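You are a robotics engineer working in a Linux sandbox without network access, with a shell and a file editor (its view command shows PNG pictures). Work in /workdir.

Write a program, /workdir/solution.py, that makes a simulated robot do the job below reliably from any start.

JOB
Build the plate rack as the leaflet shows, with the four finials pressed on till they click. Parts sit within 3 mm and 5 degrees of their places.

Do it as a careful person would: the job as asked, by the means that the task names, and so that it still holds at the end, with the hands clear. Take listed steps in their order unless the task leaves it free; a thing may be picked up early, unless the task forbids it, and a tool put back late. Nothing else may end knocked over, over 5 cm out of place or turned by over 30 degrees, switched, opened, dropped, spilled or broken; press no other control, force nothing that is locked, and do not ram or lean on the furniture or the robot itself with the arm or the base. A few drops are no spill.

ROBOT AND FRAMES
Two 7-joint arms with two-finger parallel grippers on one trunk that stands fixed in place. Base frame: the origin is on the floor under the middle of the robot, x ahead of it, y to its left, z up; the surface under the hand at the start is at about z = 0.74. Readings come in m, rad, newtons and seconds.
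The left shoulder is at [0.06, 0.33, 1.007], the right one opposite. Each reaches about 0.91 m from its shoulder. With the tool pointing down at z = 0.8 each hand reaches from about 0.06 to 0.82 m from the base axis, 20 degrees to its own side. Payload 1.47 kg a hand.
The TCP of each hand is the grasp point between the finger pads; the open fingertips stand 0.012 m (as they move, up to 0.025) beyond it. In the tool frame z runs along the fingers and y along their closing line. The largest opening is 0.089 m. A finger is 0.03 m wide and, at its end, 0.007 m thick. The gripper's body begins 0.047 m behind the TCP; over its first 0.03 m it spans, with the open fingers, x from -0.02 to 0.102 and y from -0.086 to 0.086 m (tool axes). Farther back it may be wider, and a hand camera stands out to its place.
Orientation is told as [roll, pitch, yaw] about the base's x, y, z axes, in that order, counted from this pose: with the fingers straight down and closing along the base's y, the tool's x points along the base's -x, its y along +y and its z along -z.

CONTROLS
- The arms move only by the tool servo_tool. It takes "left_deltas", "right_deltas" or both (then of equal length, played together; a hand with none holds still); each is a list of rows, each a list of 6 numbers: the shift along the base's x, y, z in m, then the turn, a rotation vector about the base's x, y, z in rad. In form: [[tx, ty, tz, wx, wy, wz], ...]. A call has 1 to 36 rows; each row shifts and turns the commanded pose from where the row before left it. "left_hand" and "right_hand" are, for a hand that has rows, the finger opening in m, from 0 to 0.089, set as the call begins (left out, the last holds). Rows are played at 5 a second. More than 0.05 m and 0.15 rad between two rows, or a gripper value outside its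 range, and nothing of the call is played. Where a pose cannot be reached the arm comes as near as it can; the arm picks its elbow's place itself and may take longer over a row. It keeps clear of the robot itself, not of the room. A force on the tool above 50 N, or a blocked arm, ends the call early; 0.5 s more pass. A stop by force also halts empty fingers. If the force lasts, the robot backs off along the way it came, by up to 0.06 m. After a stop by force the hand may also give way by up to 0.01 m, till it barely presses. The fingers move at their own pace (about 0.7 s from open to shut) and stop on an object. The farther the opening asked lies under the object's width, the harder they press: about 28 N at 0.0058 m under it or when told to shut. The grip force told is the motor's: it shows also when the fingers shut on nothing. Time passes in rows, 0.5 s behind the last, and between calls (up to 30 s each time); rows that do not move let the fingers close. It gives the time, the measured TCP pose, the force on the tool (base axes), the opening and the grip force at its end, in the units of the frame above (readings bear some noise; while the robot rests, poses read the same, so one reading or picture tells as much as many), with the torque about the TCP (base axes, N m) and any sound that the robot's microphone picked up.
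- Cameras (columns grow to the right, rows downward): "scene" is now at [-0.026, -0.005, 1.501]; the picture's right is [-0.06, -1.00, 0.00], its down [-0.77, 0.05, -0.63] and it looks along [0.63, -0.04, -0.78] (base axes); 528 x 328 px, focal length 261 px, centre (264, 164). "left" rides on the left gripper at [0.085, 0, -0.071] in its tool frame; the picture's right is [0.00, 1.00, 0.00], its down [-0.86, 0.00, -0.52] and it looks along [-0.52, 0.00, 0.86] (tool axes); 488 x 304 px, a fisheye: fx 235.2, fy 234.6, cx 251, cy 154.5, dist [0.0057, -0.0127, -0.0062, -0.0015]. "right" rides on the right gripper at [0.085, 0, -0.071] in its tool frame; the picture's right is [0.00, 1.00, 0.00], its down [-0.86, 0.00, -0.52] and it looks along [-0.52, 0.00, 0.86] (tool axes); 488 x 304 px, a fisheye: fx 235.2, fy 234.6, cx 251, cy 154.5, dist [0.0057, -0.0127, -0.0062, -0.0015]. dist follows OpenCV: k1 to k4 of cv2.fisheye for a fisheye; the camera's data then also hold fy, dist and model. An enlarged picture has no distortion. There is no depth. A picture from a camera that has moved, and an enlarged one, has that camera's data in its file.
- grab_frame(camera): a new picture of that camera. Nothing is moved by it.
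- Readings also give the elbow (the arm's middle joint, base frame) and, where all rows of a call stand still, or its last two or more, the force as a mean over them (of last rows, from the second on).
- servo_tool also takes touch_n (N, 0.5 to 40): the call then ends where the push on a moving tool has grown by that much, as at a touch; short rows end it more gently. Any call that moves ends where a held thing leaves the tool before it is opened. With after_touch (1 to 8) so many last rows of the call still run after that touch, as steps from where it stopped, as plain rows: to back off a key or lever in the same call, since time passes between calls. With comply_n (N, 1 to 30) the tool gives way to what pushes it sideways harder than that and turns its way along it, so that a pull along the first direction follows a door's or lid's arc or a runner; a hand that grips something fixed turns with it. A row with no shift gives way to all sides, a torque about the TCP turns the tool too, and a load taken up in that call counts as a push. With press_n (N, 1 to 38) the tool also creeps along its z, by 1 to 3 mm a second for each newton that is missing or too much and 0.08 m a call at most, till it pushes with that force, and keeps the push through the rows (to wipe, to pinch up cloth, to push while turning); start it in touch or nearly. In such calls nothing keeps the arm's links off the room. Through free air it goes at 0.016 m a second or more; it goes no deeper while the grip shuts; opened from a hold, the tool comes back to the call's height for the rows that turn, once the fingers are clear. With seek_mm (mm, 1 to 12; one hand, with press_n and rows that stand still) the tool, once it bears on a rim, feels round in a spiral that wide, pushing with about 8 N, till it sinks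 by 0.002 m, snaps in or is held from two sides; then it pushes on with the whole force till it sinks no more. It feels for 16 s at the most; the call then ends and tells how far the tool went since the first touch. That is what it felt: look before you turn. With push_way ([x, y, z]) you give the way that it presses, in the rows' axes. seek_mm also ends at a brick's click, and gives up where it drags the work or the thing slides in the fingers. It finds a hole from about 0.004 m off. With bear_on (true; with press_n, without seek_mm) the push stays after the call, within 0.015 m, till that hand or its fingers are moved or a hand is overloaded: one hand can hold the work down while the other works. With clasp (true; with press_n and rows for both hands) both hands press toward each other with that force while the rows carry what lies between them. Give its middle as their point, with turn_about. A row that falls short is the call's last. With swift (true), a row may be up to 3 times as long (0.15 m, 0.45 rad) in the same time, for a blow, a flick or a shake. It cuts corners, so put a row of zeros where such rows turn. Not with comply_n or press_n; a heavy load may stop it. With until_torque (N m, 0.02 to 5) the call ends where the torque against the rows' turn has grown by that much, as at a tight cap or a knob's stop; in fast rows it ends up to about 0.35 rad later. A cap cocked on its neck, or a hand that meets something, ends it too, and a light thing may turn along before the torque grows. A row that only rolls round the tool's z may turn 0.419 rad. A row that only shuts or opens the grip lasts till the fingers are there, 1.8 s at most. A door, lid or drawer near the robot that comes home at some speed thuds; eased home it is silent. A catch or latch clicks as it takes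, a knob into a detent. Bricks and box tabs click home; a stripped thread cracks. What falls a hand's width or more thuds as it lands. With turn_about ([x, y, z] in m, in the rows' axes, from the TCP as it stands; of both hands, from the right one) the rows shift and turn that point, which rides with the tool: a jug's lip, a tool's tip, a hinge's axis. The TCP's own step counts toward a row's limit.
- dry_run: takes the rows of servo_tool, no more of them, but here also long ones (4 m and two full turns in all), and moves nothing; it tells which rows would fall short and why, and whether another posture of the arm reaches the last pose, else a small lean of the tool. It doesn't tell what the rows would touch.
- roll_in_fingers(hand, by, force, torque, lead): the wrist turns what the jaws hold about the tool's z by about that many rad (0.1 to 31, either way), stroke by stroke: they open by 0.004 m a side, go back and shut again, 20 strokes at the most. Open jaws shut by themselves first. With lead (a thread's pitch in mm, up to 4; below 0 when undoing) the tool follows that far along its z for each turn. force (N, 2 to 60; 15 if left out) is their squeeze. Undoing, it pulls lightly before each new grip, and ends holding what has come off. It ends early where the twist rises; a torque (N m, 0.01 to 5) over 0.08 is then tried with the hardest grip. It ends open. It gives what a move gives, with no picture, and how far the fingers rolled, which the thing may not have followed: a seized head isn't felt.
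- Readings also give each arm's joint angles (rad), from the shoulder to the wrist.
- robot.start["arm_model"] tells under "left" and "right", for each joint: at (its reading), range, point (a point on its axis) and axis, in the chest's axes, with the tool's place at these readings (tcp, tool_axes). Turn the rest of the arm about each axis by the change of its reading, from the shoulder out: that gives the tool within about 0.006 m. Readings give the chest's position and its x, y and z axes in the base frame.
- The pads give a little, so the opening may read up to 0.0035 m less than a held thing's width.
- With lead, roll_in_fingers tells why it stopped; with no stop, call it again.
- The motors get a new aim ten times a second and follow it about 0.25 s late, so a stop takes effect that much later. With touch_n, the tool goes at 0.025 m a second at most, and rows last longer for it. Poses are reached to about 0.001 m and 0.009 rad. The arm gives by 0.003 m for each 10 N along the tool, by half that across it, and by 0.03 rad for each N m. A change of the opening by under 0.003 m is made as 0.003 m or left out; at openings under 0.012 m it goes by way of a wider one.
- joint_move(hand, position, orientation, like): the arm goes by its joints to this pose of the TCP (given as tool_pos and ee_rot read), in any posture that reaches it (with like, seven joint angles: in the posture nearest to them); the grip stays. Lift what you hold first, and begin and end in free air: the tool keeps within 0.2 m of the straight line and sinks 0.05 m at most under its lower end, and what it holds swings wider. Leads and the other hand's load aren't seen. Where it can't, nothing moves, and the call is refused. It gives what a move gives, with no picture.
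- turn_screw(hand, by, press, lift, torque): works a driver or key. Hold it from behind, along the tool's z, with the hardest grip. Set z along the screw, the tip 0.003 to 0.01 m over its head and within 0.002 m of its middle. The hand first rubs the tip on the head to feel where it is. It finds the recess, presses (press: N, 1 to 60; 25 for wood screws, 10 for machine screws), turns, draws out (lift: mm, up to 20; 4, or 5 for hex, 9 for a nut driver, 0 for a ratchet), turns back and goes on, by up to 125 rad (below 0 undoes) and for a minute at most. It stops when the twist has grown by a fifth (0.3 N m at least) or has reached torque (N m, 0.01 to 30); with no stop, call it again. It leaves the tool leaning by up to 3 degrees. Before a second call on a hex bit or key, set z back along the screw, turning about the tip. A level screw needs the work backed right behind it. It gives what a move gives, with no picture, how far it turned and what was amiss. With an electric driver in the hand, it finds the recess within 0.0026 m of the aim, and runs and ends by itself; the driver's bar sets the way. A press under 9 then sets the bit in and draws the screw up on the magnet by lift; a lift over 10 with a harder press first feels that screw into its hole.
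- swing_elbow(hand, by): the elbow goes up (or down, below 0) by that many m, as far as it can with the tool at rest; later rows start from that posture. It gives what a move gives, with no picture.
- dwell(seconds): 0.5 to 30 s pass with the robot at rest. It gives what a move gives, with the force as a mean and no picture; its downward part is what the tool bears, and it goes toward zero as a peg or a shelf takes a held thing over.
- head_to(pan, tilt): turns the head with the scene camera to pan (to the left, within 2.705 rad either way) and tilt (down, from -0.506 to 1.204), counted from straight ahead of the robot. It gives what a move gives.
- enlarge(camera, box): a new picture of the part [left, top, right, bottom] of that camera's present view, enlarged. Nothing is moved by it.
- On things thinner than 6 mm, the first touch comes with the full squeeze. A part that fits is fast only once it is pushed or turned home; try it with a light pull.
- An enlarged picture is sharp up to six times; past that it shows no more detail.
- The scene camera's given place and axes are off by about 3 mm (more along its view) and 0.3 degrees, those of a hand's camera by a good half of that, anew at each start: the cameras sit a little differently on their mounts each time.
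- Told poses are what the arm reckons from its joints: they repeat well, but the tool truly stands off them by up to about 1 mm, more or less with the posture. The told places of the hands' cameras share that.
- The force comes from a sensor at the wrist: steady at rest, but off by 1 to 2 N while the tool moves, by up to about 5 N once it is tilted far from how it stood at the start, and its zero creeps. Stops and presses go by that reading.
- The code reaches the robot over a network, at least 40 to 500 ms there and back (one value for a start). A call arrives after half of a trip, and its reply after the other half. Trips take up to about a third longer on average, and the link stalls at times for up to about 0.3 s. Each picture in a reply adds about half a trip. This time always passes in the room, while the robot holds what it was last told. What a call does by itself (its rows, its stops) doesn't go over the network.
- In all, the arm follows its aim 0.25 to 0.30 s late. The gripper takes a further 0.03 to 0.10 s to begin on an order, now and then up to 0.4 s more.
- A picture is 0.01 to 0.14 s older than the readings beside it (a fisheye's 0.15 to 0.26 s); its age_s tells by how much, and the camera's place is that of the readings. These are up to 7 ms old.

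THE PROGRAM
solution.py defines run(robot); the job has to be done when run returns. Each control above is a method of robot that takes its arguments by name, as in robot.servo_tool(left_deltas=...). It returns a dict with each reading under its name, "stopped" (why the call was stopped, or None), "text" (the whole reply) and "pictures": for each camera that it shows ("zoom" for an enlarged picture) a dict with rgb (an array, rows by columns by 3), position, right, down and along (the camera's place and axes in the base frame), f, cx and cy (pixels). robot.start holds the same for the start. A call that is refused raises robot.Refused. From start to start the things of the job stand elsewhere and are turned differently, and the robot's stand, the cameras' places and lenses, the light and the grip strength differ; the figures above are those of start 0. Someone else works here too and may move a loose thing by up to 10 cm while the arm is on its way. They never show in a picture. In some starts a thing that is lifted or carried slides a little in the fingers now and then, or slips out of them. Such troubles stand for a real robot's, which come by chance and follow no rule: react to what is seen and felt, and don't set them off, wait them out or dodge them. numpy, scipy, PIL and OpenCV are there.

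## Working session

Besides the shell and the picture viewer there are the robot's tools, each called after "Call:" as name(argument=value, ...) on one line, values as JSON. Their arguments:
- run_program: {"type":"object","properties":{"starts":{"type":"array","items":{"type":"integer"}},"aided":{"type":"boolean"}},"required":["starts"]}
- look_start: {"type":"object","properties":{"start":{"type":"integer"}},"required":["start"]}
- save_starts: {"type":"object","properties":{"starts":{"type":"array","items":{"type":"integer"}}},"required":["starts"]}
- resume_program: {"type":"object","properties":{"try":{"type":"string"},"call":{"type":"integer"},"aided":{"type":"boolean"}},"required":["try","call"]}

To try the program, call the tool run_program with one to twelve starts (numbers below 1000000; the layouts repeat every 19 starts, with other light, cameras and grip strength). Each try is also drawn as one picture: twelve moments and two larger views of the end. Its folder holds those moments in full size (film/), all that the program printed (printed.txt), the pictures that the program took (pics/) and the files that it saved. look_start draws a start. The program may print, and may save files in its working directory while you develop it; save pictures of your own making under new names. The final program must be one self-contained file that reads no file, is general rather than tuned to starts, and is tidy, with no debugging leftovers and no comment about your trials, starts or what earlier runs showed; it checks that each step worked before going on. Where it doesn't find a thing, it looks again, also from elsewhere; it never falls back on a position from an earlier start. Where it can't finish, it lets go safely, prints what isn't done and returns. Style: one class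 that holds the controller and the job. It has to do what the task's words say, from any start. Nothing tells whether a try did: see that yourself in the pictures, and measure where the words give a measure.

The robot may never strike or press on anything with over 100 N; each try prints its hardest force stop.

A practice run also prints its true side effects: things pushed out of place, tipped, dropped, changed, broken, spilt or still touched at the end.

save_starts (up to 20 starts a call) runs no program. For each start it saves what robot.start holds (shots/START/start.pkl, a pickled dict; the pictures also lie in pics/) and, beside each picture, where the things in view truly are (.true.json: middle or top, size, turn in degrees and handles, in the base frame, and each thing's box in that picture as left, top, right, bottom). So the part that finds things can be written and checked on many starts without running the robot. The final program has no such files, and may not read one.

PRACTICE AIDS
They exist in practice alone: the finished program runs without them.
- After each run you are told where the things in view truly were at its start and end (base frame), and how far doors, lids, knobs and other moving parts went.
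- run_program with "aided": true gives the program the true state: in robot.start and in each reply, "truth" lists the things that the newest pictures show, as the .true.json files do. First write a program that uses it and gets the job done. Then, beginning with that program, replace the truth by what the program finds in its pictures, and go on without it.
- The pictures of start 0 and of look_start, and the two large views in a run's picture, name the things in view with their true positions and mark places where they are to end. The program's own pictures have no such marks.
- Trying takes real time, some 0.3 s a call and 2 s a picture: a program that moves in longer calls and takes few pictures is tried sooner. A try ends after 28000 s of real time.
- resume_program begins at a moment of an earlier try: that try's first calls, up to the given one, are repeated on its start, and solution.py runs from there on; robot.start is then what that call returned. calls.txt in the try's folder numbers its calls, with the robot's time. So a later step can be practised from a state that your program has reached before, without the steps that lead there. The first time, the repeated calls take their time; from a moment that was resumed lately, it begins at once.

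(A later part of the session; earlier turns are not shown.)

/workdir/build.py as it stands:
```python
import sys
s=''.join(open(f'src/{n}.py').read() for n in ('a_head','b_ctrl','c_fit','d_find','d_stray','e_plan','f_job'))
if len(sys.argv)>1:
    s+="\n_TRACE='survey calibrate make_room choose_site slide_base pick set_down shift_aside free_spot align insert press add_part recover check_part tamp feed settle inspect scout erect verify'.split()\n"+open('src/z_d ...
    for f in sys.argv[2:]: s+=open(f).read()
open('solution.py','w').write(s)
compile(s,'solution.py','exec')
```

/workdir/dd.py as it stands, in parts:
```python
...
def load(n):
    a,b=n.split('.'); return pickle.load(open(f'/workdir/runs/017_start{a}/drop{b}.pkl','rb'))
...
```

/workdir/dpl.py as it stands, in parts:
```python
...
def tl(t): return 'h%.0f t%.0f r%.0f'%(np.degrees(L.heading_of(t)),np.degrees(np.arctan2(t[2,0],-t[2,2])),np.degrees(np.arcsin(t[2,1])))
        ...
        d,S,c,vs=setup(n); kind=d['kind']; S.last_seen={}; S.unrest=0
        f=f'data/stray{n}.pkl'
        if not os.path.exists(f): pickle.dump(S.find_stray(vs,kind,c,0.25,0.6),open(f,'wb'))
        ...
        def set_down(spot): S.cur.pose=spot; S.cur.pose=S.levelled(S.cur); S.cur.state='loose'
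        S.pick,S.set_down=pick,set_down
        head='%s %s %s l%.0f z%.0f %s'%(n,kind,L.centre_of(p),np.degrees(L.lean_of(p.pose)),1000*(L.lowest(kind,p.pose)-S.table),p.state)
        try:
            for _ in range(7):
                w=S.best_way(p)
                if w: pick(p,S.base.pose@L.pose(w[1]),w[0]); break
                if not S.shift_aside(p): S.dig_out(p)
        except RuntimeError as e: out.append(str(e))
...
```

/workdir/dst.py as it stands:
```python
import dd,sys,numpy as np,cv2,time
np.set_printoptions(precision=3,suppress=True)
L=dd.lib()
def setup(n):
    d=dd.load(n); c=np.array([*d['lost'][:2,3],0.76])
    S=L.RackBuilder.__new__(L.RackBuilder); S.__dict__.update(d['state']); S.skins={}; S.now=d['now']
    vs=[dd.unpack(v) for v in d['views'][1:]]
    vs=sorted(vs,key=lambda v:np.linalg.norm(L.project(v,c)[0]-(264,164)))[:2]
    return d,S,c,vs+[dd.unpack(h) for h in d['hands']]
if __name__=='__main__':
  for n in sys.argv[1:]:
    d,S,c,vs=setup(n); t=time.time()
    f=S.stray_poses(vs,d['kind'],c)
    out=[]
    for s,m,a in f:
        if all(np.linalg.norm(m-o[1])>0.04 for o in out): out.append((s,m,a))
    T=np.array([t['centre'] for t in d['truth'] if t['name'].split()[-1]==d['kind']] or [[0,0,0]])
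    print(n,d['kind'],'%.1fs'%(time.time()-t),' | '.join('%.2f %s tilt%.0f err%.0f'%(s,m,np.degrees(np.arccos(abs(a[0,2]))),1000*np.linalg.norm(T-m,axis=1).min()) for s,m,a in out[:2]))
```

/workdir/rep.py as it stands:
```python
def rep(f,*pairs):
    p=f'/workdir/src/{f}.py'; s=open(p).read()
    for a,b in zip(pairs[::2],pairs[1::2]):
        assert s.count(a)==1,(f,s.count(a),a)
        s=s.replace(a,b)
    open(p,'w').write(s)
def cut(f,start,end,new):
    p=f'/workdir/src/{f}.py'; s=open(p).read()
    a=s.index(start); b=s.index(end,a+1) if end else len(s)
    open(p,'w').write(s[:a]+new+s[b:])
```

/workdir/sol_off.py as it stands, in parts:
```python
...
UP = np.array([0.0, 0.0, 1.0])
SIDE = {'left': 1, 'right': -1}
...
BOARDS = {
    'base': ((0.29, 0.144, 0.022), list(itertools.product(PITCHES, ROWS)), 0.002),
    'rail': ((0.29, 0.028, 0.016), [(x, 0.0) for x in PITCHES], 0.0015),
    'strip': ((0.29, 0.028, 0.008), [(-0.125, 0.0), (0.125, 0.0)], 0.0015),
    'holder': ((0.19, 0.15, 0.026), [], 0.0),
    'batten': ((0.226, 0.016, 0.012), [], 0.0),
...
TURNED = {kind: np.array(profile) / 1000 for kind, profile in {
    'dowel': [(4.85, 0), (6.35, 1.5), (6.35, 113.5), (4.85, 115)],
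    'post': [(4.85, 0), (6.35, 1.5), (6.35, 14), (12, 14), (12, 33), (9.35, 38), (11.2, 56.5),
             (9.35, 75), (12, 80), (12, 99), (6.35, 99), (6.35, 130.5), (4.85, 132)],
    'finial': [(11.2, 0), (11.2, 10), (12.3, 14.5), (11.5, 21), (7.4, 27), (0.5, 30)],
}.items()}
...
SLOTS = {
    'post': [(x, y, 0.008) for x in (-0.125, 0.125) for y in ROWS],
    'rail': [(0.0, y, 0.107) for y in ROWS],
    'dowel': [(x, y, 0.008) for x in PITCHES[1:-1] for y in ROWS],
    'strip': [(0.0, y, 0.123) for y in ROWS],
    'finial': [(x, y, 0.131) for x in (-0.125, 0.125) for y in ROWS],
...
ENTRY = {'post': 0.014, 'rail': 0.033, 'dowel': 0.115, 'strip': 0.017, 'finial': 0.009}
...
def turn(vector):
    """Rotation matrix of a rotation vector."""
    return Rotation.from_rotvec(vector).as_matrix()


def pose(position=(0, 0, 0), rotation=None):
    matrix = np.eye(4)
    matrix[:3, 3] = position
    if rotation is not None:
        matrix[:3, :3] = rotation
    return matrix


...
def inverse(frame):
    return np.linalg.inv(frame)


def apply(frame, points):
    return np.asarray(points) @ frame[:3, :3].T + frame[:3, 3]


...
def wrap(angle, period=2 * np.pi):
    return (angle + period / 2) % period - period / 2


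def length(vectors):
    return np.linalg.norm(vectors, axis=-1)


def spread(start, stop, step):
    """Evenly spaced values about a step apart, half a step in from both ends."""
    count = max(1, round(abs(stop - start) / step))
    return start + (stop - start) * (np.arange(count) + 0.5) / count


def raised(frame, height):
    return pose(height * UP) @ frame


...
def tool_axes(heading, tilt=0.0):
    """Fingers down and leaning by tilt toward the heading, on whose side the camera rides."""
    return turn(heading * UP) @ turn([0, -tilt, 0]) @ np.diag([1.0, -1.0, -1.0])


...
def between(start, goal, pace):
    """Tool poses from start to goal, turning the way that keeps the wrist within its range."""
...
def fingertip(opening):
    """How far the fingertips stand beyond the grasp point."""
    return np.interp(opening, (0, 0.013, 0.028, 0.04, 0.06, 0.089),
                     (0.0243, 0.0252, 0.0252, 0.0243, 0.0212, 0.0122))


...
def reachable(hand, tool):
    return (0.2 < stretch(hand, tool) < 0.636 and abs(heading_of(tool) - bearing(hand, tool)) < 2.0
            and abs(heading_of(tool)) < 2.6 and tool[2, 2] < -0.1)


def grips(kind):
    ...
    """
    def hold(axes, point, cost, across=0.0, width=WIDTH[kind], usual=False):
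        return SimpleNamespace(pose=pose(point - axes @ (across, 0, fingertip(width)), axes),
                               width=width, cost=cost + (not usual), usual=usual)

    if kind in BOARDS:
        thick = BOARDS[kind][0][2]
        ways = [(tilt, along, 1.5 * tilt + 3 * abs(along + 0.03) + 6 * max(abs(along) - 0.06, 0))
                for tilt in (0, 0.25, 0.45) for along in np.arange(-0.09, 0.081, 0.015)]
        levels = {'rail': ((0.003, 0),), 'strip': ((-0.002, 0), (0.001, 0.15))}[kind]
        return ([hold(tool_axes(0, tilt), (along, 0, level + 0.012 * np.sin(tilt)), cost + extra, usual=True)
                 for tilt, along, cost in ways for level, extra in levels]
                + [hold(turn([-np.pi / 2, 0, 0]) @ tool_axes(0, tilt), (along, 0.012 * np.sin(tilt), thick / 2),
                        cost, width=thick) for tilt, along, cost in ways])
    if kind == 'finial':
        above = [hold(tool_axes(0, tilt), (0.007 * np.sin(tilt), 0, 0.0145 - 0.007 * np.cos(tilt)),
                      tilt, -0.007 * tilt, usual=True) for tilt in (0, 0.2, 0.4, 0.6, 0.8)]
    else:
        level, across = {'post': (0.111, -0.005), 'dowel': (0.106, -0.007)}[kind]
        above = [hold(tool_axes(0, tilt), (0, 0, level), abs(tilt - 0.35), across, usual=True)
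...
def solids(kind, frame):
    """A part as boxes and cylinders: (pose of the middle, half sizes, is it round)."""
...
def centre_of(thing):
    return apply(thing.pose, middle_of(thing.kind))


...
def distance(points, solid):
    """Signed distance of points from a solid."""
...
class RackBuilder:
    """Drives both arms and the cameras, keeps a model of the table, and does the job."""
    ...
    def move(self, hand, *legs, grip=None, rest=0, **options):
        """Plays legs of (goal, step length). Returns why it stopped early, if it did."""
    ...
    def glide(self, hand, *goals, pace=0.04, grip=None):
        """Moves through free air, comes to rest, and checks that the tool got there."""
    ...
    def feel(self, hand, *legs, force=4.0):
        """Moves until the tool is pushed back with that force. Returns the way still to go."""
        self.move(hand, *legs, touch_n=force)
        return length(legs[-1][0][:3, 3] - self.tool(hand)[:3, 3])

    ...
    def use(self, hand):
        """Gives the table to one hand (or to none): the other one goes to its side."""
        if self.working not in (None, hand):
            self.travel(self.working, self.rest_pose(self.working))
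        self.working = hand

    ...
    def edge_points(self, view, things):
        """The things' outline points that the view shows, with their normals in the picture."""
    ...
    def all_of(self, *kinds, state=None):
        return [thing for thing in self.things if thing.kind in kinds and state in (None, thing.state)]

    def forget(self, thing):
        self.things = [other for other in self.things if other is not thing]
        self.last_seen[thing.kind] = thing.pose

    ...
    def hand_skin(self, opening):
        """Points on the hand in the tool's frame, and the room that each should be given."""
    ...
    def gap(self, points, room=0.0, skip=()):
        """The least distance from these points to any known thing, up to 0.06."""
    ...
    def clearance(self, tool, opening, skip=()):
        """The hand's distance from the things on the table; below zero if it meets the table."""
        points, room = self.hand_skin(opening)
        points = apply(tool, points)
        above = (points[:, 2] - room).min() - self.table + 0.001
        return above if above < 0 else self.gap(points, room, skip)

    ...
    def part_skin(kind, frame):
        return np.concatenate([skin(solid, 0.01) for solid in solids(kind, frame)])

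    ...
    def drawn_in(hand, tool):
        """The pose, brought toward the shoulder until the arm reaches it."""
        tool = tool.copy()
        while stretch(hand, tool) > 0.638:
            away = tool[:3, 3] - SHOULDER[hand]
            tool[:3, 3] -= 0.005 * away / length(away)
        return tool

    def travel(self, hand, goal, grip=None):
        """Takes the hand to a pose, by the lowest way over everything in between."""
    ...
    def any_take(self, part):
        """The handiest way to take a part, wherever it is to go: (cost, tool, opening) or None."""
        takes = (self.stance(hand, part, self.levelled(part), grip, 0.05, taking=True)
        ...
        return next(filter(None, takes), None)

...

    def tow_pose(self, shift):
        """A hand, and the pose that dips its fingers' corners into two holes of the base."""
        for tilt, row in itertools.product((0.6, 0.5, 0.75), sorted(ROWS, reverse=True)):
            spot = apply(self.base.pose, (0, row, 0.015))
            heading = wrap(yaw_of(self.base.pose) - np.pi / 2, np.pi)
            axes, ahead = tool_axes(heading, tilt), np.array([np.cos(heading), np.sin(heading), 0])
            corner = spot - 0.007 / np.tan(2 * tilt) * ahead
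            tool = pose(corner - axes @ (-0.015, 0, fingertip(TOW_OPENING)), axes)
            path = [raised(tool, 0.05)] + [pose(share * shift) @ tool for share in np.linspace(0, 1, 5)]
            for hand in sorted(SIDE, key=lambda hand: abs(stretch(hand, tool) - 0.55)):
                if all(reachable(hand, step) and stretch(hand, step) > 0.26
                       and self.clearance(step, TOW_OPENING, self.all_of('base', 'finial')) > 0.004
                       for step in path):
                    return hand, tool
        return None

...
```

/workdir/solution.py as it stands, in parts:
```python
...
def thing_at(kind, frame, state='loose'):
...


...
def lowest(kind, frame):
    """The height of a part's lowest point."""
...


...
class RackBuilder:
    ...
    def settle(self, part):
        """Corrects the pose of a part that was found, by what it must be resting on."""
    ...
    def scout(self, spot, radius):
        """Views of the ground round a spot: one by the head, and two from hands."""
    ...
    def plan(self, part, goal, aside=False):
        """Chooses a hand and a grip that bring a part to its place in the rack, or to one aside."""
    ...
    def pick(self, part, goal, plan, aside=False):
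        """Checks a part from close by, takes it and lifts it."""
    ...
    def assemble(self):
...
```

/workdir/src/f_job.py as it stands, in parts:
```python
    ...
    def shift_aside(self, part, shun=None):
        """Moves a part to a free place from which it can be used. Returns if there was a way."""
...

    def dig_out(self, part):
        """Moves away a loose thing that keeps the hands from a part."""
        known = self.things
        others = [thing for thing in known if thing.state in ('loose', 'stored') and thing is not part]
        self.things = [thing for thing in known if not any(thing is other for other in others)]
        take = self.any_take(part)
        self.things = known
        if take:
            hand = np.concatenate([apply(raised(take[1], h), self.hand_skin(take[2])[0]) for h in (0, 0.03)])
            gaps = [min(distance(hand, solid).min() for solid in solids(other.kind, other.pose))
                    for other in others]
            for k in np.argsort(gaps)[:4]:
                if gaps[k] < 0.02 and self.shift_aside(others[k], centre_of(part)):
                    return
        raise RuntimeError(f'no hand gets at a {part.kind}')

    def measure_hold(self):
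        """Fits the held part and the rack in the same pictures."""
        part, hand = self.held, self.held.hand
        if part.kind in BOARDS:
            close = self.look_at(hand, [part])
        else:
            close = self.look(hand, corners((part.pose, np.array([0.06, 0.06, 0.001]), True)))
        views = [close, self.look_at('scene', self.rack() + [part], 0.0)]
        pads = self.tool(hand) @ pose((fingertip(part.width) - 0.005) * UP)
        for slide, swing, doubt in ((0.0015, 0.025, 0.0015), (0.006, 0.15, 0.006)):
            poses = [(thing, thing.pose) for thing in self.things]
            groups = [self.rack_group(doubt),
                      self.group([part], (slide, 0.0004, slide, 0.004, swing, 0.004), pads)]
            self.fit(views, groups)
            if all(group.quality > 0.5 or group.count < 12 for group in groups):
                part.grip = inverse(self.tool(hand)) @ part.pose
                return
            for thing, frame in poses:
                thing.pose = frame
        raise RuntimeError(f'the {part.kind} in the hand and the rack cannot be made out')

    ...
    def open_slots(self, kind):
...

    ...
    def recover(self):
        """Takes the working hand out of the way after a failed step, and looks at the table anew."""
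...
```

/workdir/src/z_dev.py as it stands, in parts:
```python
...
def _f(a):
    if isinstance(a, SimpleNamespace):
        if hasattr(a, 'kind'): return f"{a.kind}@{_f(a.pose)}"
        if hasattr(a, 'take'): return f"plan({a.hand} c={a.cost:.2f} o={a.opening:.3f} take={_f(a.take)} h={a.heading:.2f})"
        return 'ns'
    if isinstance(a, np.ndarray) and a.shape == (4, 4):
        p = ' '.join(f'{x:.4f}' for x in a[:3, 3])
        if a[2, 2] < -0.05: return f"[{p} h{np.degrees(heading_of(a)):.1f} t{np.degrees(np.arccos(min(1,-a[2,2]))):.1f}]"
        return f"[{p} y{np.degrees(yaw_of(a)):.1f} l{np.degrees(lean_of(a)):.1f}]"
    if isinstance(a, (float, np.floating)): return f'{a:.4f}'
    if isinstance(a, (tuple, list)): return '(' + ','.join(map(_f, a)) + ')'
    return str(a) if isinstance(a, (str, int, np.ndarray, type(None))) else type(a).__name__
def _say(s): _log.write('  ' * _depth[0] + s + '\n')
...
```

```bash
cd /workdir && cat > ed4.py <<'EOF'
from rep import *
cut('f_job','    def dig_out(','    def measure_hold(',
'''    def dig_out(self, part):
        """Frees a part that no hand can take: moves a loose thing from beside it, or drags it out."""
        known = self.things
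        others = [thing for thing in known if thing.state in ('loose', 'stored') and thing is not part]
        self.things = [thing for thing in known if not any(thing is other for other in others)]
        take = self.any_take(part)
        self.things = known

        def clear(points, margin):
            gaps = [min(distance(points, solid).min() for solid in solids(other.kind, other.pose))
                    for other in others]
            return any(gaps[k] < margin and self.shift_aside(others[k], centre_of(part))
                       for k in np.argsort(gaps)[:4])

        if take and clear(np.concatenate([apply(raised(take[1], h), self.hand_skin(take[2])[0])
                                          for h in (0, 0.03)]), 0.01):
            return
        if not self.drag(part) and not clear(self.part_skin(part.kind, part.pose), 0.07):
            raise RuntimeError(f'no hand gets at a {part.kind}')

    def drag(self, part):
        """Draws a part into the open under the shut fingers. Returns if there was a way."""
        way = self.drag_way(part)
        if way:
            hand, tool, stroke = way
            self.use(hand)
            self.travel(hand, raised(tool, 0.015), grip=0.0)
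            self.feel(hand, (raised(tool, -0.008), 0.002), force=5.0)
            self.feel(hand, (pose(stroke) @ self.aim[hand], 0.005), force=12.0)
            part.pose = pose(stroke) @ part.pose
            self.forget(part)
            self.glide(hand, self.drawn_in(hand, raised(self.aim[hand], 0.06)), pace=0.012)
        return way is not None

''')
rep('e_plan','''    def tow_pose(''','''    def drag_way(self, part):
        """A hand, its pose on top of a part, and a stroke that brings the part to where it can be taken."""
        points, was = self.part_skin(part.kind, part.pose), part.pose
        axis = was[:3, 0 if part.kind in BOARDS else 2]
        tight = min(self.gap(points, skip=[part]), 0.0) - 0.002
        options = []
        for reach, angle in itertools.product((0.04, 0.08, 0.14), np.arange(16) * np.pi / 8):
            stroke = reach * turn(angle * UP)[:, 0]
            # What rolls under the fingers goes half as far as they do.
            rolled = (stroke - axis * (stroke @ axis)) * (part.kind in TURNED)
            gaps = [self.gap(points + share * (stroke - rolled / 2), skip=[part]) for share in spread(0, 1.1, 0.2)]
            if length(rolled) < 0.045 and min(gaps) > tight and (points + stroke)[:, 0].min() > self.table_edge:
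                options.append((0.2 * reach - gaps[-1] + 0.02 * self.unrest * self.random.random(),
                                angle, stroke, rolled))
        for _, angle, stroke, rolled in sorted(options, key=lambda option: option[0])[:20]:
            part.pose = pose(stroke - rolled / 2) @ was
            takeable, part.pose = self.any_take(part), was
            for tilt, along, swing, hand in itertools.product(
                    (0, 0.3, 0.6), (0, -0.3, 0.3), (0, np.pi, np.pi / 2, -np.pi / 2), SIDE if takeable else ()):
                spot = centre_of(part) + along * np.ptp(points @ axis) * axis
                spot[2] = points[length(points[:, :2] - spot[:2]) < 0.016, 2].max()
                axes = tool_axes(wrap(angle + swing), tilt)
                for lead in (-rolled / 4, 0.004 * stroke / length(stroke)):
                    tool = pose(spot + lead - axes @ (-0.015 * (tilt > 0), 0, fingertip(0)), axes)
                    path = [raised(tool, 0.02)] + [pose(share * stroke) @ tool for share in np.linspace(0, 1, 5)]
                    if all(reachable(hand, step) and self.clearance(step, 0.0, [part]) > 0.001 for step in path):
                        return hand, tool, stroke
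        return None

    def tow_pose(''')
EOF
python3 ed4.py && python3 - <<'EOF'
s=open('/workdir/dpl.py').read()
s=s.replace("        S.pick,S.set_down=pick,set_down\n","""        S.pick,S.set_down=pick,set_down
        def drag(part):
            w=S.drag_way(part)
            if w: out.append('DRAG %s %s %s'%(w[0][0],tl(w[1]),w[2][:2])); part.pose=L.pose(w[2]*(0.5 if part.kind in L.TURNED and np.linalg.norm(w[2])<0.05 else 1))@part.pose
            return w is not None
        S.drag=drag
""")
open('/workdir/dpl.py','w').write(s)
EOF
timeout 500 python3 dpl.py 0.4 1.1 4.3 10.3 13.3 16.2 2>&1 | cut -c1-400
```

```text
0.4 finial [ 0.542 -0.054  0.752] l91 z0 loose 1s DRAG l h23 t0 r0 [-0.074 -0.031]| r c1.78 w25 take h46 t-25 r0 give h99 t66 r-0 -> [ 0.453 -0.09 ] l0| l c0.00 w25 take h-47 t0 r0 give h-21 t0 r0 -> slot l0
1.1 finial [0.428 0.285 0.753] l88 z0 loose 4s DRAG r h23 t17 r0 [-0.074 -0.031]| r c1.70 w25 take h-1 t22 r-0 give h90 t24 r-0 -> [0.363 0.225] l90| l c1.98 w25 take h-90 t-24 r0 give h46 t66 r0 -> [0.363 0.21 ] l0| r c0.00 w25 take h61 t0 r0 give h37 t0 r-0 -> slot l0
4.3 strip [0.578 0.114 0.757] l86 z-0 loose 16s no hand gets at a strip
10.3 strip [ 0.626 -0.079  0.745] l4 z0 loose 7s OTHER finial l c0.55 w25 take h-42 t23 r-0 give h-63 t23 r-0 -> [0.453 0.   ] l0|no hand gets at a strip
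13.3 rail [ 0.583 -0.061  0.748] l3 z0 loose 3s DRAG r h90 t0 r0 [0.04 0.  ]| r c0.77 w28 take h1 t0 r0 give h93 t-0 r0 -> slot l0
16.2 post [0.787 0.438 0.761] l103 z0 loose 4s DRAG l h22 t17 r0 [0.037 0.015]| l c1.90 w24 take h-1 t12 r0 give h0 t25 r0 -> [0.537 0.57 ] l90| l c1.48 w24 take h0 t-16 r0 give h-37 t74 r-0 -> slot l0
```

```bash
cd /workdir && cat > dv2.py <<'EOF'
from dst import *
import pickle
ims=[]
for n in sys.argv[1:]:
    d,S,c,vs=setup(n); p=pickle.load(open(f'data/stray{n}.pkl','rb')); S.things.append(p)
    row=[]
    for v in vs[-3:]:
        im=v.rgb.clip(0,255).astype(np.uint8).copy()
        for u in S.edge_points(v,[p]).pixels: cv2.circle(im,tuple((16*u).astype(int)),14,(0,0,255),-1,cv2.LINE_AA,4)
        row.append(cv2.resize(im,(int(im.shape[1]*330/im.shape[0]),330)))
    r=np.hstack(row); ims.append(np.pad(r,((0,0),(0,max(0,1300-r.shape[1])),(0,0)))[:,:1300])
cv2.imwrite('/tmp/m.png',np.vstack(ims)[...,::-1])
EOF
python3 dv2.py 4.3 10.3
```

```text
(no output)
```

View /tmp/m.png

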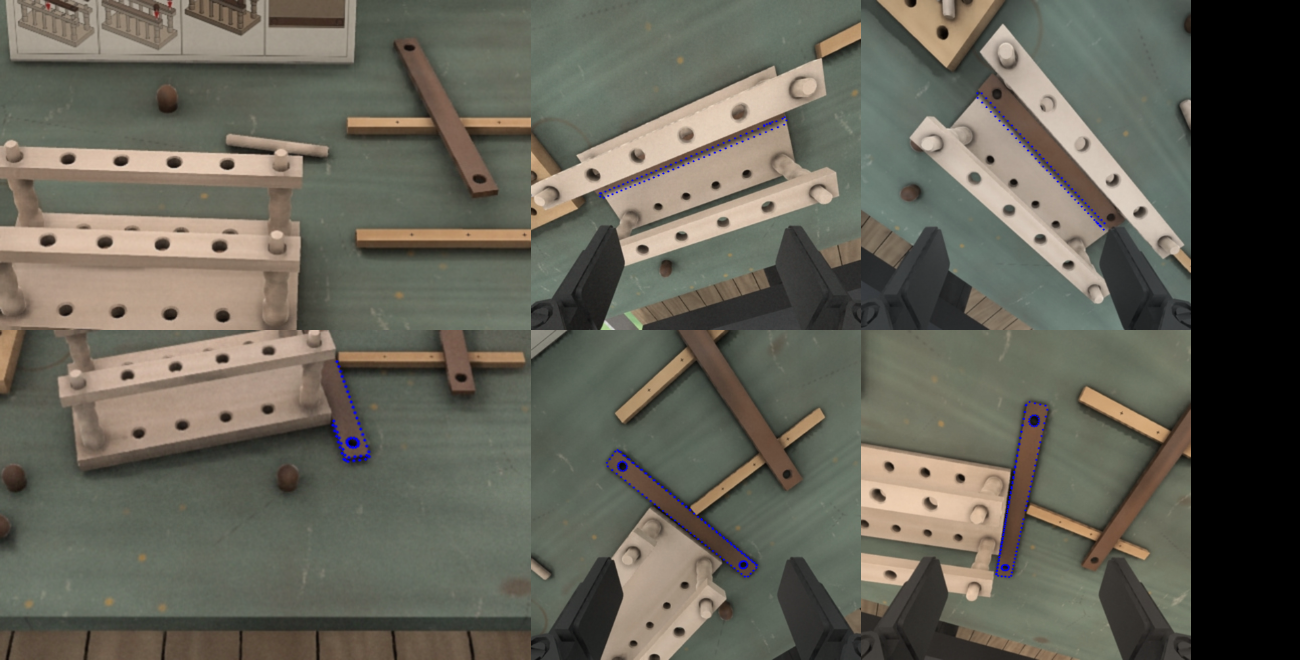

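```bash
cd /workdir && cat > ed5.py <<'EOF'
from rep import *
rep('a_head',"""for along in np.arange(-0.09, 0.081, 0.015)]""","""for along in np.arange(-0.12, 0.121, 0.015)]""",
"""        return ([hold(tool_axes(0, tilt), (along, 0, level + 0.012 * np.sin(tilt)), cost + extra, usual=True)
                 for tilt""","""        return ([hold(tool_axes(0, tilt), (along, 0, level + 0.012 * np.sin(tilt)), cost + extra,
                      usual=-0.1 < along < 0.08) for tilt""")
EOF
python3 ed5.py && timeout 500 python3 dpl.py 10.3 2>&1 | cut -c1-400
cat > inject.py <<'EOF'

_P = dict(post=0.45, rail=0.45, dowel=0.25, strip=0.45, finial=0.45)
_align, _assemble = RackBuilder.align, RackBuilder.assemble
def _align2(S, slot):
    part = S.held
    if not hasattr(S, '_rng'):
        S._rng = np.random.default_rng(int(S.lens['scene']['rgb'].sum()) % 100000); S._drops = 0
    if S._drops < 8 and S._rng.random() < _P[part.kind] * (0.3 if getattr(S, '_just', False) else 1):
        S._drops += 1; S._just = True
        def glide(hand, *goals, pace=0.04, grip=None):
            path = [S.aim[hand]]
            for g in goals: path += between(path[-1], g, pace)
            k = int(S._rng.integers(0, min(len(path), 14)))
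            S.move(hand, *[(p, 0.05) for p in path[1:k + 1]])
            S.held = None; S.forget(part)
            _say(f'INJECT {_f(part)}')
            S.move(hand, *[(p, 0.05) for p in path[k + 1:k + 4]], grip=part.width + 0.012, rest=1)
            raise RuntimeError(f'INJ {part.kind}')
        S.glide = glide
        try: S.travel(part.hand, raised(S.base.pose @ pose(slot) @ inverse(part.grip), ENTRY[part.kind] + 0.014))
        finally: del S.glide
    S._just = False
    return _align(S, slot)
RackBuilder.align = _align2
_persist = RackBuilder.persist
RackBuilder.persist = lambda S, step: _persist(S, step, 5)
def _assemble2(S):
    for _ in range(4):
        try: return _assemble(S)
        except RuntimeError as e:
            kind = next(k for k in SLOTS if S.open_slots(k)); print('GAVE UP', kind, e); _say('GAVEUP')
            if kind in ('post', 'rail') or S.held: return
            S.recover()
            rest = [p for p in S.all_of(kind) if p.state != 'built']
            if len(S.all_of(kind)) == len(SLOTS[kind]): S.forget(max(rest, key=off_kilter))
            SLOTS[kind].remove(S.open_slots(kind)[-1])
RackBuilder.assemble = _assemble2
_print = print
def print(*a):
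    s = ' '.join(map(str, a)); _say('PRINT ' + s); _print(s.replace('Trouble: ', '')[:160])
EOF
sed -i "s/_TRACE='[^']*'/_TRACE='survey calibrate make_room choose_site slide_base pick set_down shift_aside put_away dig_out drag align insert add_part recover check_part check_seat tamp finish straighten settle inspect scout hunt find_stray'/" build.py && python3 build.py dev inject.py && echo ok
```

```text
10.3 strip [ 0.626 -0.079  0.745] l4 z0 loose 9s OTHER finial l c0.55 w25 take h-42 t23 r-0 give h-63 t23 r-0 -> [0.453 0.   ] l0|no hand gets at a strip
ok
```

```bash
cd /workdir && python3 - <<'EOF'
from rep import *
rep('e_plan',"(0, -0.3, 0.3), (0, np.pi","(0, -0.25, 0.25, -0.45, 0.45), (0, np.pi")
EOF
timeout 500 python3 dpl.py 10.3 2>&1 | cut -c1-400; python3 build.py dev inject.py
```

```text
10.3 strip [ 0.626 -0.079  0.745] l4 z0 loose 8s OTHER finial l c0.55 w25 take h-42 t23 r-0 give h-63 t23 r-0 -> [0.453 0.   ] l0|no hand gets at a strip
```

Call:
run_program(starts=[0,1,2,3,4,5,9,11], aided=true)

```text
start 0: the program ran to its end; ended at 73 s after 35 calls; force stops 0; side effects: none; picture: runs/018_start0/film.png
truly, at the start (base frame, m): plate rack base middle [0.694, 0.003, 0.751], turned -89.0 degrees; corner post middle [0.703, 0.369, 0.818], turned -90.0 degrees; corner post middle [0.703, 0.323, 0.818], turned -90.0 degrees; corner post middle [0.703, 0.277, 0.818], turned -90.0 degrees; corner post middle [0.703, 0.231, 0.818], turned -90.0 degrees; dowel middle [0.655, 0.369, 0.804], turned -90.0 degrees; dowel middle [0.655, 0.323, 0.804], turned -90.0 degrees; dowel middle [0.655, 0.277, 0.804], turned -90.0 degrees; dowel middle [0.655, 0.231, 0.804], turned -90.0 degrees; dowel middle [0.607, 0.369, 0.804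], turned -90.0 degrees; dowel middle [0.607, 0.323, 0.804], turned -90.0 degrees; dowel middle [0.607, 0.277, 0.804], turned -90.0 degrees; dowel middle [0.607, 0.231, 0.804], turned -90.0 degrees; drilled top rail middle [0.715, -0.223, 0.76], turned 0.0 degrees; walnut cap strip middle [0.717, -0.327, 0.756], turned 1.0 degrees; drilled top rail middle [0.715, -0.281, 0.76], turned 0.0 degrees
truly, at the end (base frame, m): plate rack base middle [0.694, 0.003, 0.751], turned -89.0 degrees; corner post middle [0.703, 0.369, 0.818], turned -90.0 degrees; corner post middle [0.703, 0.323, 0.818], turned -90.0 degrees; corner post middle [0.703, 0.277, 0.818], turned -90.0 degrees; corner post middle [0.703, 0.231, 0.818], turned -90.0 degrees; dowel middle [0.655, 0.369, 0.804], turned -90.0 degrees; dowel middle [0.655, 0.323, 0.804], turned -90.0 degrees; dowel middle [0.655, 0.277, 0.804], turned -90.0 degrees; dowel middle [0.655, 0.231, 0.804], turned -90.0 degrees; dowel middle [0.607, 0.369, 0.804], turned -90.0 degrees; dowel middle [0.607, 0.323, 0.804], turned -90.0 degrees; dowel middle [0.607, 0.277, 0.804], turned -90.0 degrees; dowel middle [0.607, 0.231, 0.804], turned -90.0 degrees; drilled top rail middle [0.715, -0.223, 0.76], turned 0.0 degrees; walnut cap strip middle [0.717, -0.327, 0.756], turned 1.0 degrees; drilled top rail middle [0.715, -0.281, 0.76], turned 0.0 degrees
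                                                                            ^^^^^^^^^
AttributeError: 'types.SimpleNamespace' object has no attribute 'heading'

real 157 cpu 34

start 1: the program ran to its end; ended at 62 s after 34 calls; force stops 0; side effects: none; picture: runs/018_start1/film.png
truly, at the start (base frame, m): plate rack base middle [0.724, 0.144, 0.751], turned 93.0 degrees; corner post middle [0.703, 0.519, 0.818], turned -90.0 degrees; corner post middle [0.703, 0.473, 0.818], turned -90.0 degrees; corner post middle [0.703, 0.427, 0.818], turned -90.0 degrees; corner post middle [0.703, 0.381, 0.818], turned -90.0 degrees; dowel middle [0.655, 0.519, 0.804], turned -90.0 degrees; dowel middle [0.655, 0.473, 0.804], turned -90.0 degrees; dowel middle [0.655, 0.427, 0.804], turned -90.0 degrees; dowel middle [0.655, 0.381, 0.804], turned -90.0 degrees; dowel middle [0.607, 0.519, 0.804], turned -90.0 degrees; dowel middle [0.607, 0.473, 0.804], turned -90.0 degrees; dowel middle [0.607, 0.427, 0.804], turned -90.0 degrees; dowel middle [0.607, 0.381, 0.804], turned -90.0 degrees; drilled top rail middle [0.737, -0.091, 0.76], turned -170.0 degrees; walnut cap strip middle [0.751, -0.187, 0.756], turned 4.0 degrees; drilled top rail middle [0.646, -0.311, 0.748], turned 174.0 degrees
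truly, at the end (base frame, m): plate rack base middle [0.724, 0.144, 0.751], turned 93.0 degrees; corner post middle [0.703, 0.519, 0.818], turned -90.0 degrees; corner post middle [0.703, 0.473, 0.818], turned -90.0 degrees; corner post middle [0.703, 0.427, 0.818], turned -90.0 degrees; corner post middle [0.703, 0.381, 0.818], turned -90.0 degrees; dowel middle [0.655, 0.519, 0.804], turned -90.0 degrees; dowel middle [0.655, 0.473, 0.804], turned -90.0 degrees; dowel middle [0.655, 0.427, 0.804], turned -90.0 degrees; dowel middle [0.655, 0.381, 0.804], turned -90.0 degrees; dowel middle [0.607, 0.519, 0.804], turned -90.0 degrees; dowel middle [0.607, 0.473, 0.804], turned -90.0 degrees; dowel middle [0.607, 0.427, 0.804], turned -90.0 degrees; dowel middle [0.607, 0.381, 0.804], turned -90.0 degrees; drilled top rail middle [0.737, -0.091, 0.76], turned -170.0 degrees; walnut cap strip middle [0.751, -0.187, 0.756], turned 4.0 degrees; drilled top rail middle [0.646, -0.311, 0.748], turned 174.0 degrees
                                                                            ^^^^^^^^^
AttributeError: 'types.SimpleNamespace' object has no attribute 'heading'

real 149 cpu 34

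start 2: the program ran to its end; ended at 103 s after 47 calls; force stops 0; side effects: none; picture: runs/018_start2/film.png
truly, at the start (base frame, m): plate rack base middle [0.664, -0.046, 0.751], turned 83.0 degrees; corner post middle [0.603, 0.319, 0.818], turned -90.0 degrees; corner post middle [0.603, 0.273, 0.818], turned -90.0 degrees; corner post middle [0.603, 0.227, 0.818], turned -90.0 degrees; corner post middle [0.603, 0.181, 0.818], turned -90.0 degrees; dowel middle [0.555, 0.319, 0.804], turned -90.0 degrees; dowel middle [0.555, 0.273, 0.804], turned -90.0 degrees; dowel middle [0.555, 0.227, 0.804], turned -90.0 degrees; dowel middle [0.555, 0.181, 0.804], turned -90.0 degrees; dowel middle [0.507, 0.319, 0.804], turned -90.0 degrees; dowel middle [0.507, 0.273, 0.804], turned -90.0 degrees; dowel middle [0.507, 0.227, 0.804], turned -90.0 degrees; dowel middle [0.507, 0.181, 0.804], turned -90.0 degrees; drilled top rail middle [0.417, -0.236, 0.748], turned 81.0 degrees; walnut cap strip middle [0.615, -0.389, 0.756], turned 0.0 degrees; drilled top rail middle [0.615, -0.331, 0.76], turned 0.0 degrees
truly, at the end (base frame, m): plate rack base middle [0.621, -0.021, 0.751], turned 83.0 degrees; corner post middle [0.603, 0.319, 0.818], turned -90.0 degrees; corner post middle [0.603, 0.273, 0.818], turned -90.0 degrees; corner post middle [0.603, 0.227, 0.818], turned -90.0 degrees; corner post middle [0.603, 0.181, 0.818], turned -90.0 degrees; dowel middle [0.555, 0.319, 0.804], turned -90.0 degrees; dowel middle [0.555, 0.273, 0.804], turned -90.0 degrees; dowel middle [0.555, 0.227, 0.804], turned -90.0 degrees; dowel middle [0.555, 0.181, 0.804], turned -90.0 degrees; dowel middle [0.507, 0.319, 0.804], turned -90.0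 degrees; dowel middle [0.507, 0.273, 0.804], turned -90.0 degrees; dowel middle [0.507, 0.227, 0.804], turned -90.0 degrees; dowel middle [0.507, 0.181, 0.804], turned -90.0 degrees; drilled top rail middle [0.417, -0.236, 0.748], turned 81.0 degrees; walnut cap strip middle [0.615, -0.389, 0.756], turned 0.0 degrees; drilled top rail middle [0.615, -0.331, 0.76], turned 0.0 degrees
                                                                            ^^^^^^^^^
AttributeError: 'types.SimpleNamespace' object has no attribute 'heading'

real 176 cpu 40

start 3: the program ran to its end; ended at 119 s after 47 calls; force stops 0; side effects: none; picture: runs/018_start3/film.png
truly, at the start (base frame, m): plate rack base middle [0.591, -0.078, 0.751], turned 90.0 degrees; corner post middle [0.603, 0.319, 0.818], turned -90.0 degrees; corner post middle [0.603, 0.273, 0.818], turned -90.0 degrees; corner post middle [0.603, 0.227, 0.818], turned -90.0 degrees; corner post middle [0.603, 0.181, 0.818], turned -90.0 degrees; dowel middle [0.555, 0.319, 0.804], turned -90.0 degrees; dowel middle [0.555, 0.273, 0.804], turned -90.0 degrees; dowel middle [0.555, 0.227, 0.804], turned -90.0 degrees; dowel middle [0.555, 0.181, 0.804], turned -90.0 degrees; dowel middle [0.507, 0.319, 0.804], turned -90.0 degrees; dowel middle [0.507, 0.273, 0.804], turned -90.0 degrees; dowel middle [0.507, 0.227, 0.804], turned -90.0 degrees; dowel middle [0.507, 0.181, 0.804], turned -90.0 degrees; drilled top rail middle [0.615, -0.273, 0.76], turned 0.0 degrees; walnut cap strip middle [0.576, -0.395, 0.756], turned 2.0 degrees; drilled top rail middle [0.615, -0.331, 0.76], turned 0.0 degrees
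truly, at the end (base frame, m): plate rack base middle [0.566, -0.065, 0.751], turned 90.0 degrees; corner post middle [0.603, 0.319, 0.818], turned -90.0 degrees; corner post middle [0.603, 0.273, 0.818], turned -90.0 degrees; corner post middle [0.603, 0.227, 0.818], turned -90.0 degrees; corner post middle [0.603, 0.181, 0.818], turned -90.0 degrees; dowel middle [0.555, 0.319, 0.804], turned -90.0 degrees; dowel middle [0.555, 0.273, 0.804], turned -90.0 degrees; dowel middle [0.555, 0.227, 0.804], turned -90.0 degrees; dowel middle [0.555, 0.181, 0.804], turned -90.0 degrees; dowel middle [0.507, 0.319, 0.804], turned -90.0 degrees; dowel middle [0.507, 0.273, 0.804], turned -90.0 degrees; dowel middle [0.507, 0.227, 0.804], turned -90.0 degrees; dowel middle [0.507, 0.181, 0.804], turned -90.0 degrees; drilled top rail middle [0.615, -0.273, 0.76], turned 0.0 degrees; walnut cap strip middle [0.576, -0.395, 0.756], turned 2.0 degrees; drilled top rail middle [0.615, -0.331, 0.76], turned 0.0 degrees
                                                                            ^^^^^^^^^
AttributeError: 'types.SimpleNamespace' object has no attribute 'heading'

real 197 cpu 44

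start 4: the program ran to its end; ended at 65 s after 34 calls; force stops 0; side effects: none; picture: runs/018_start4/film.png
truly, at the start (base frame, m): plate rack base middle [0.689, 0.109, 0.751], turned 88.0 degrees; corner post middle [0.703, 0.469, 0.818], turned -90.0 degrees; corner post middle [0.703, 0.423, 0.818], turned -90.0 degrees; corner post middle [0.703, 0.377, 0.818], turned -90.0 degrees; corner post middle [0.703, 0.331, 0.818], turned -90.0 degrees; dowel middle [0.655, 0.469, 0.804], turned -90.0 degrees; dowel middle [0.655, 0.423, 0.804], turned -90.0 degrees; dowel middle [0.655, 0.377, 0.804], turned -90.0 degrees; dowel middle [0.655, 0.331, 0.804], turned -90.0 degrees; dowel middle [0.607, 0.469, 0.804], turned -90.0 degrees; dowel middle [0.607, 0.423, 0.804], turned -90.0 degrees; dowel middle [0.607, 0.377, 0.804], turned -90.0 degrees; dowel middle [0.607, 0.331, 0.804], turned -90.0 degrees; drilled top rail middle [0.715, -0.123, 0.76], turned 0.0 degrees; walnut cap strip middle [0.815, -0.203, 0.755], turned 11.0 degrees; drilled top rail middle [0.674, -0.074, 0.748], turned 1.0 degrees
truly, at the end (base frame, m): plate rack base middle [0.689, 0.109, 0.751], turned 88.0 degrees; corner post middle [0.703, 0.469, 0.818], turned -90.0 degrees; corner post middle [0.703, 0.423, 0.818], turned -90.0 degrees; corner post middle [0.703, 0.377, 0.818], turned -90.0 degrees; corner post middle [0.703, 0.331, 0.818], turned -90.0 degrees; dowel middle [0.655, 0.469, 0.804], turned -90.0 degrees; dowel middle [0.655, 0.423, 0.804], turned -90.0 degrees; dowel middle [0.655, 0.377, 0.804], turned -90.0 degrees; dowel middle [0.655, 0.331, 0.804], turned -90.0 degrees; dowel middle [0.607, 0.469, 0.804], turned -90.0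 degrees; dowel middle [0.607, 0.423, 0.804], turned -90.0 degrees; dowel middle [0.607, 0.377, 0.804], turned -90.0 degrees; dowel middle [0.607, 0.331, 0.804], turned -90.0 degrees; drilled top rail middle [0.715, -0.123, 0.76], turned 0.0 degrees; walnut cap strip middle [0.815, -0.203, 0.755], turned 11.0 degrees; drilled top rail middle [0.674, -0.074, 0.748], turned 1.0 degrees
                                                                            ^^^^^^^^^
AttributeError: 'types.SimpleNamespace' object has no attribute 'heading'

real 118 cpu 32

start 5: the program ran to its end; ended at 66 s after 34 calls; force stops 0; side effects: none; picture: runs/018_start5/film.png
truly, at the start (base frame, m): plate rack base middle [0.69, 0.111, 0.751], turned -78.0 degrees; corner post middle [0.653, 0.469, 0.818], turned -90.0 degrees; corner post middle [0.653, 0.423, 0.818], turned -90.0 degrees; corner post middle [0.653, 0.377, 0.818], turned -90.0 degrees; corner post middle [0.653, 0.331, 0.818], turned -90.0 degrees; dowel middle [0.605, 0.469, 0.804], turned -90.0 degrees; dowel middle [0.605, 0.423, 0.804], turned -90.0 degrees; dowel middle [0.605, 0.377, 0.804], turned -90.0 degrees; dowel middle [0.605, 0.331, 0.804], turned -90.0 degrees; dowel middle [0.557, 0.469, 0.804], turned -90.0 degrees; dowel middle [0.557, 0.423, 0.804], turned -90.0 degrees; dowel middle [0.557, 0.377, 0.804], turned -90.0 degrees; dowel middle [0.557, 0.331, 0.804], turned -90.0 degrees; drilled top rail middle [0.665, -0.123, 0.76], turned 0.0 degrees; walnut cap strip middle [0.663, -0.234, 0.756], turned 1.0 degrees; drilled top rail middle [0.665, -0.181, 0.76], turned 0.0 degrees
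truly, at the end (base frame, m): plate rack base middle [0.69, 0.111, 0.751], turned -78.0 degrees; corner post middle [0.653, 0.469, 0.818], turned -90.0 degrees; corner post middle [0.653, 0.423, 0.818], turned -90.0 degrees; corner post middle [0.653, 0.377, 0.818], turned -90.0 degrees; corner post middle [0.653, 0.331, 0.818], turned -90.0 degrees; dowel middle [0.605, 0.469, 0.804], turned -90.0 degrees; dowel middle [0.605, 0.423, 0.804], turned -90.0 degrees; dowel middle [0.605, 0.377, 0.804], turned -90.0 degrees; dowel middle [0.605, 0.331, 0.804], turned -90.0 degrees; dowel middle [0.557, 0.469, 0.804], turned -90.0 degrees; dowel middle [0.557, 0.423, 0.804], turned -90.0 degrees; dowel middle [0.557, 0.377, 0.804], turned -90.0 degrees; dowel middle [0.557, 0.331, 0.804], turned -90.0 degrees; drilled top rail middle [0.665, -0.123, 0.76], turned 0.0 degrees; walnut cap strip middle [0.663, -0.234, 0.756], turned 1.0 degrees; drilled top rail middle [0.665, -0.181, 0.76], turned 0.0 degrees
                                                                            ^^^^^^^^^
AttributeError: 'types.SimpleNamespace' object has no attribute 'heading'

real 149 cpu 34

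start 9: the program ran to its end; ended at 70 s after 35 calls; force stops 0; side effects: none; picture: runs/018_start9/film.png
truly, at the start (base frame, m): plate rack base middle [0.751, 0.117, 0.751], turned -88.0 degrees; corner post middle [0.753, 0.469, 0.818], turned -90.0 degrees; corner post middle [0.753, 0.423, 0.818], turned -90.0 degrees; corner post middle [0.753, 0.377, 0.818], turned -90.0 degrees; corner post middle [0.753, 0.331, 0.818], turned -90.0 degrees; dowel middle [0.705, 0.469, 0.804], turned -90.0 degrees; dowel middle [0.705, 0.423, 0.804], turned -90.0 degrees; dowel middle [0.705, 0.377, 0.804], turned -90.0 degrees; dowel middle [0.705, 0.331, 0.804], turned -90.0 degrees; dowel middle [0.657, 0.469, 0.804], turned -90.0 degrees; dowel middle [0.657, 0.423, 0.804], turned -90.0 degrees; dowel middle [0.657, 0.377, 0.804], turned -90.0 degrees; dowel middle [0.657, 0.331, 0.804], turned -90.0 degrees; drilled top rail middle [0.781, -0.107, 0.76], turned 167.0 degrees; walnut cap strip middle [0.768, -0.247, 0.756], turned -1.0 degrees; drilled top rail middle [0.765, -0.181, 0.76], turned 0.0 degrees
truly, at the end (base frame, m): plate rack base middle [0.751, 0.117, 0.751], turned -88.0 degrees; corner post middle [0.753, 0.469, 0.818], turned -90.0 degrees; corner post middle [0.753, 0.423, 0.818], turned -90.0 degrees; corner post middle [0.753, 0.377, 0.818], turned -90.0 degrees; corner post middle [0.753, 0.331, 0.818], turned -90.0 degrees; dowel middle [0.705, 0.469, 0.804], turned -90.0 degrees; dowel middle [0.705, 0.423, 0.804], turned -90.0 degrees; dowel middle [0.705, 0.377, 0.804], turned -90.0 degrees; dowel middle [0.705, 0.331, 0.804], turned -90.0 degrees; dowel middle [0.657, 0.469, 0.804], turned -90.0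 degrees; dowel middle [0.657, 0.423, 0.804], turned -90.0 degrees; dowel middle [0.657, 0.377, 0.804], turned -90.0 degrees; dowel middle [0.657, 0.331, 0.804], turned -90.0 degrees; drilled top rail middle [0.781, -0.107, 0.76], turned 167.0 degrees; walnut cap strip middle [0.768, -0.247, 0.756], turned -1.0 degrees; drilled top rail middle [0.765, -0.181, 0.76], turned 0.0 degrees
                                                                            ^^^^^^^^^
AttributeError: 'types.SimpleNamespace' object has no attribute 'heading'

real 147 cpu 34

start 11: the program ran to its end; ended at 228 s after 82 calls; force stops 0; side effects: none; picture: runs/018_start11/film.png
truly, at the start (base frame, m): plate rack base middle [0.714, 0.164, 0.751], turned 93.0 degrees; corner post middle [0.653, 0.519, 0.818], turned -90.0 degrees; corner post middle [0.653, 0.473, 0.818], turned -90.0 degrees; corner post middle [0.653, 0.427, 0.818], turned -90.0 degrees; corner post middle [0.653, 0.381, 0.818], turned -90.0 degrees; dowel middle [0.605, 0.519, 0.804], turned -90.0 degrees; dowel middle [0.605, 0.473, 0.804], turned -90.0 degrees; dowel middle [0.605, 0.427, 0.804], turned -90.0 degrees; dowel middle [0.605, 0.381, 0.804], turned -90.0 degrees; dowel middle [0.557, 0.519, 0.804], turned -90.0 degrees; dowel middle [0.557, 0.473, 0.804], turned -90.0 degrees; dowel middle [0.557, 0.427, 0.804], turned -90.0 degrees; dowel middle [0.557, 0.381, 0.804], turned -90.0 degrees; drilled top rail middle [0.665, -0.073, 0.76], turned 0.0 degrees; walnut cap strip middle [0.665, -0.189, 0.756], turned 0.0 degrees; drilled top rail middle [0.665, -0.131, 0.76], turned 0.0 degrees
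truly, at the end (base frame, m): plate rack base middle [0.714, 0.164, 0.751], turned 93.0 degrees; corner post middle [0.653, 0.519, 0.818], turned -90.0 degrees; corner post middle [0.653, 0.473, 0.818], turned -90.0 degrees; corner post middle [0.653, 0.427, 0.818], turned -90.0 degrees; corner post middle [0.653, 0.381, 0.818], turned -90.0 degrees; dowel middle [0.605, 0.519, 0.804], turned -90.0 degrees; dowel middle [0.605, 0.473, 0.804], turned -90.0 degrees; dowel middle [0.605, 0.427, 0.804], turned -90.0 degrees; dowel middle [0.605, 0.381, 0.804], turned -90.0 degrees; dowel middle [0.557, 0.519, 0.804], turned -90.0 degrees; dowel middle [0.557, 0.473, 0.804], turned -90.0 degrees; dowel middle [0.557, 0.427, 0.804], turned -90.0 degrees; dowel middle [0.557, 0.381, 0.804], turned -90.0 degrees; drilled top rail middle [0.665, -0.073, 0.76], turned 0.0 degrees; walnut cap strip middle [0.665, -0.189, 0.756], turned 0.0 degrees; drilled top rail middle [0.665, -0.131, 0.76], turned 0.0 degrees
                                                                            ^^^^^^^^^
AttributeError: 'types.SimpleNamespace' object has no attribute 'heading'

real 292 cpu 53
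```

```bash
cd /workdir && python3 - <<'EOF'
from rep import *
rep('z_dev'," take={_f(a.take)} h={a.heading:.2f})"," w={a.width:.3f} take={_f(a.take)})")
EOF
cat > mock.py <<'EOF'
# mock.py DROPNAME... : runs the built solution.py's job flow offline with a perfect arm and no pictures
import sys,os,pickle,numpy as np,importlib.util,dd
os.makedirs('/tmp/mock',exist_ok=True); os.chdir('/tmp/mock')
spec=importlib.util.spec_from_file_location('sol','/workdir/solution.py'); L=importlib.util.module_from_spec(spec); spec.loader.exec_module(L)
L._PICKLE=False
from types import SimpleNamespace as NS
class R:
    class Refused(Exception): pass
    def __init__(s,S): s.S=S
    def servo_tool(s,**k):
        h='left' if 'left_deltas' in k else 'right'; T=s.S.aim[h].copy(); now={}
        assert 1<=len(k[h+'_deltas'])<=36
        for r in k[h+'_deltas']:
            assert np.linalg.norm(r[:3])<=0.0501 and np.linalg.norm(r[3:])<=0.15,r
            T=L.pose(T[:3,3]+r[:3],L.turn(r[3:])@T[:3,:3])
        if h+'_hand' in k: now[h+'_opening']=k[h+'_hand'] or s.S.w
        now.update({h+'_tool_pos':T[:3,3],h+'_ee_rot':L.Rotation.from_matrix(T[:3,:3]@L.TOOL_AT_REST).as_euler('xyz'),'stopped':None,'text':''}); return now
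for n in sys.argv[1:]:
    d=dd.load(n); S=L.RackBuilder.__new__(L.RackBuilder); S.__dict__.update(d['state']); S.skins={}; S.now=d['now']; S.last_seen={}; S.unrest=0; S.robot=R(S); S.w=0
    S.lens={'scene':{'rgb':np.ones(3)*len(n)}}
    p=pickle.load(open(f'/workdir/data/stray{n}.pkl','rb')); S.things.append(p); S.settle(p)
    S.look=lambda *a:NS(); S.survey=lambda:S.use(None)
    def fit(views,groups,**k):
        for g in groups: g.quality,g.count=1,100
    S.fit=fit
    stance=S.stance; pick=S.pick
    def pk(part,goal,plan,aside=False): S.w=plan.width; pick(part,goal,plan,aside); S.w=0
    S.pick=pk
    def hunt(kind):
        f=S.last_seen.get(kind,L.pose((0.4,-0.3+0.1*len(S.all_of(kind)),0))); S.scout(f[:3,3]*(1,1,0)+(0,0,.76),0.2)
        f=L.pose((0.35,-0.4,0),f[:3,:3]) if f[2,3]>0.78 or kind not in S.last_seen else f; S.last_seen.pop(kind,None)
        f[1,3]+=0.06*len(S.all_of(kind,state='loose'))*(f[2,3]==0)
        S.things.append(L.thing_at(kind,L.raised(f,S.table-L.lowest(kind,f))))
    S.hunt=hunt
    S.assemble(); print(n,'done',[len(S.open_slots(k)) for k in L.SLOTS])
EOF
python3 build.py dev inject.py; timeout 550 python3 mock.py 0.4 2>&1 | tail -20
```

```text
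INJ post.
INJ dowel.
INJ dowel.
INJ strip.
INJ finial.
there is no free way for the left hand.
no hand gets at a finial.
no hand gets at a finial.
no hand gets at a finial.
no hand gets at a finial.
no hand gets at a finial.
GAVE UP finial the same step failed again and again
no hand gets at a finial.
no hand gets at a finial.
no hand gets at a finial.
no hand gets at a finial.
no hand gets at a finial.
GAVE UP finial the same step failed again and again
0.4 done [0, 0, 0, 0, 0]
```

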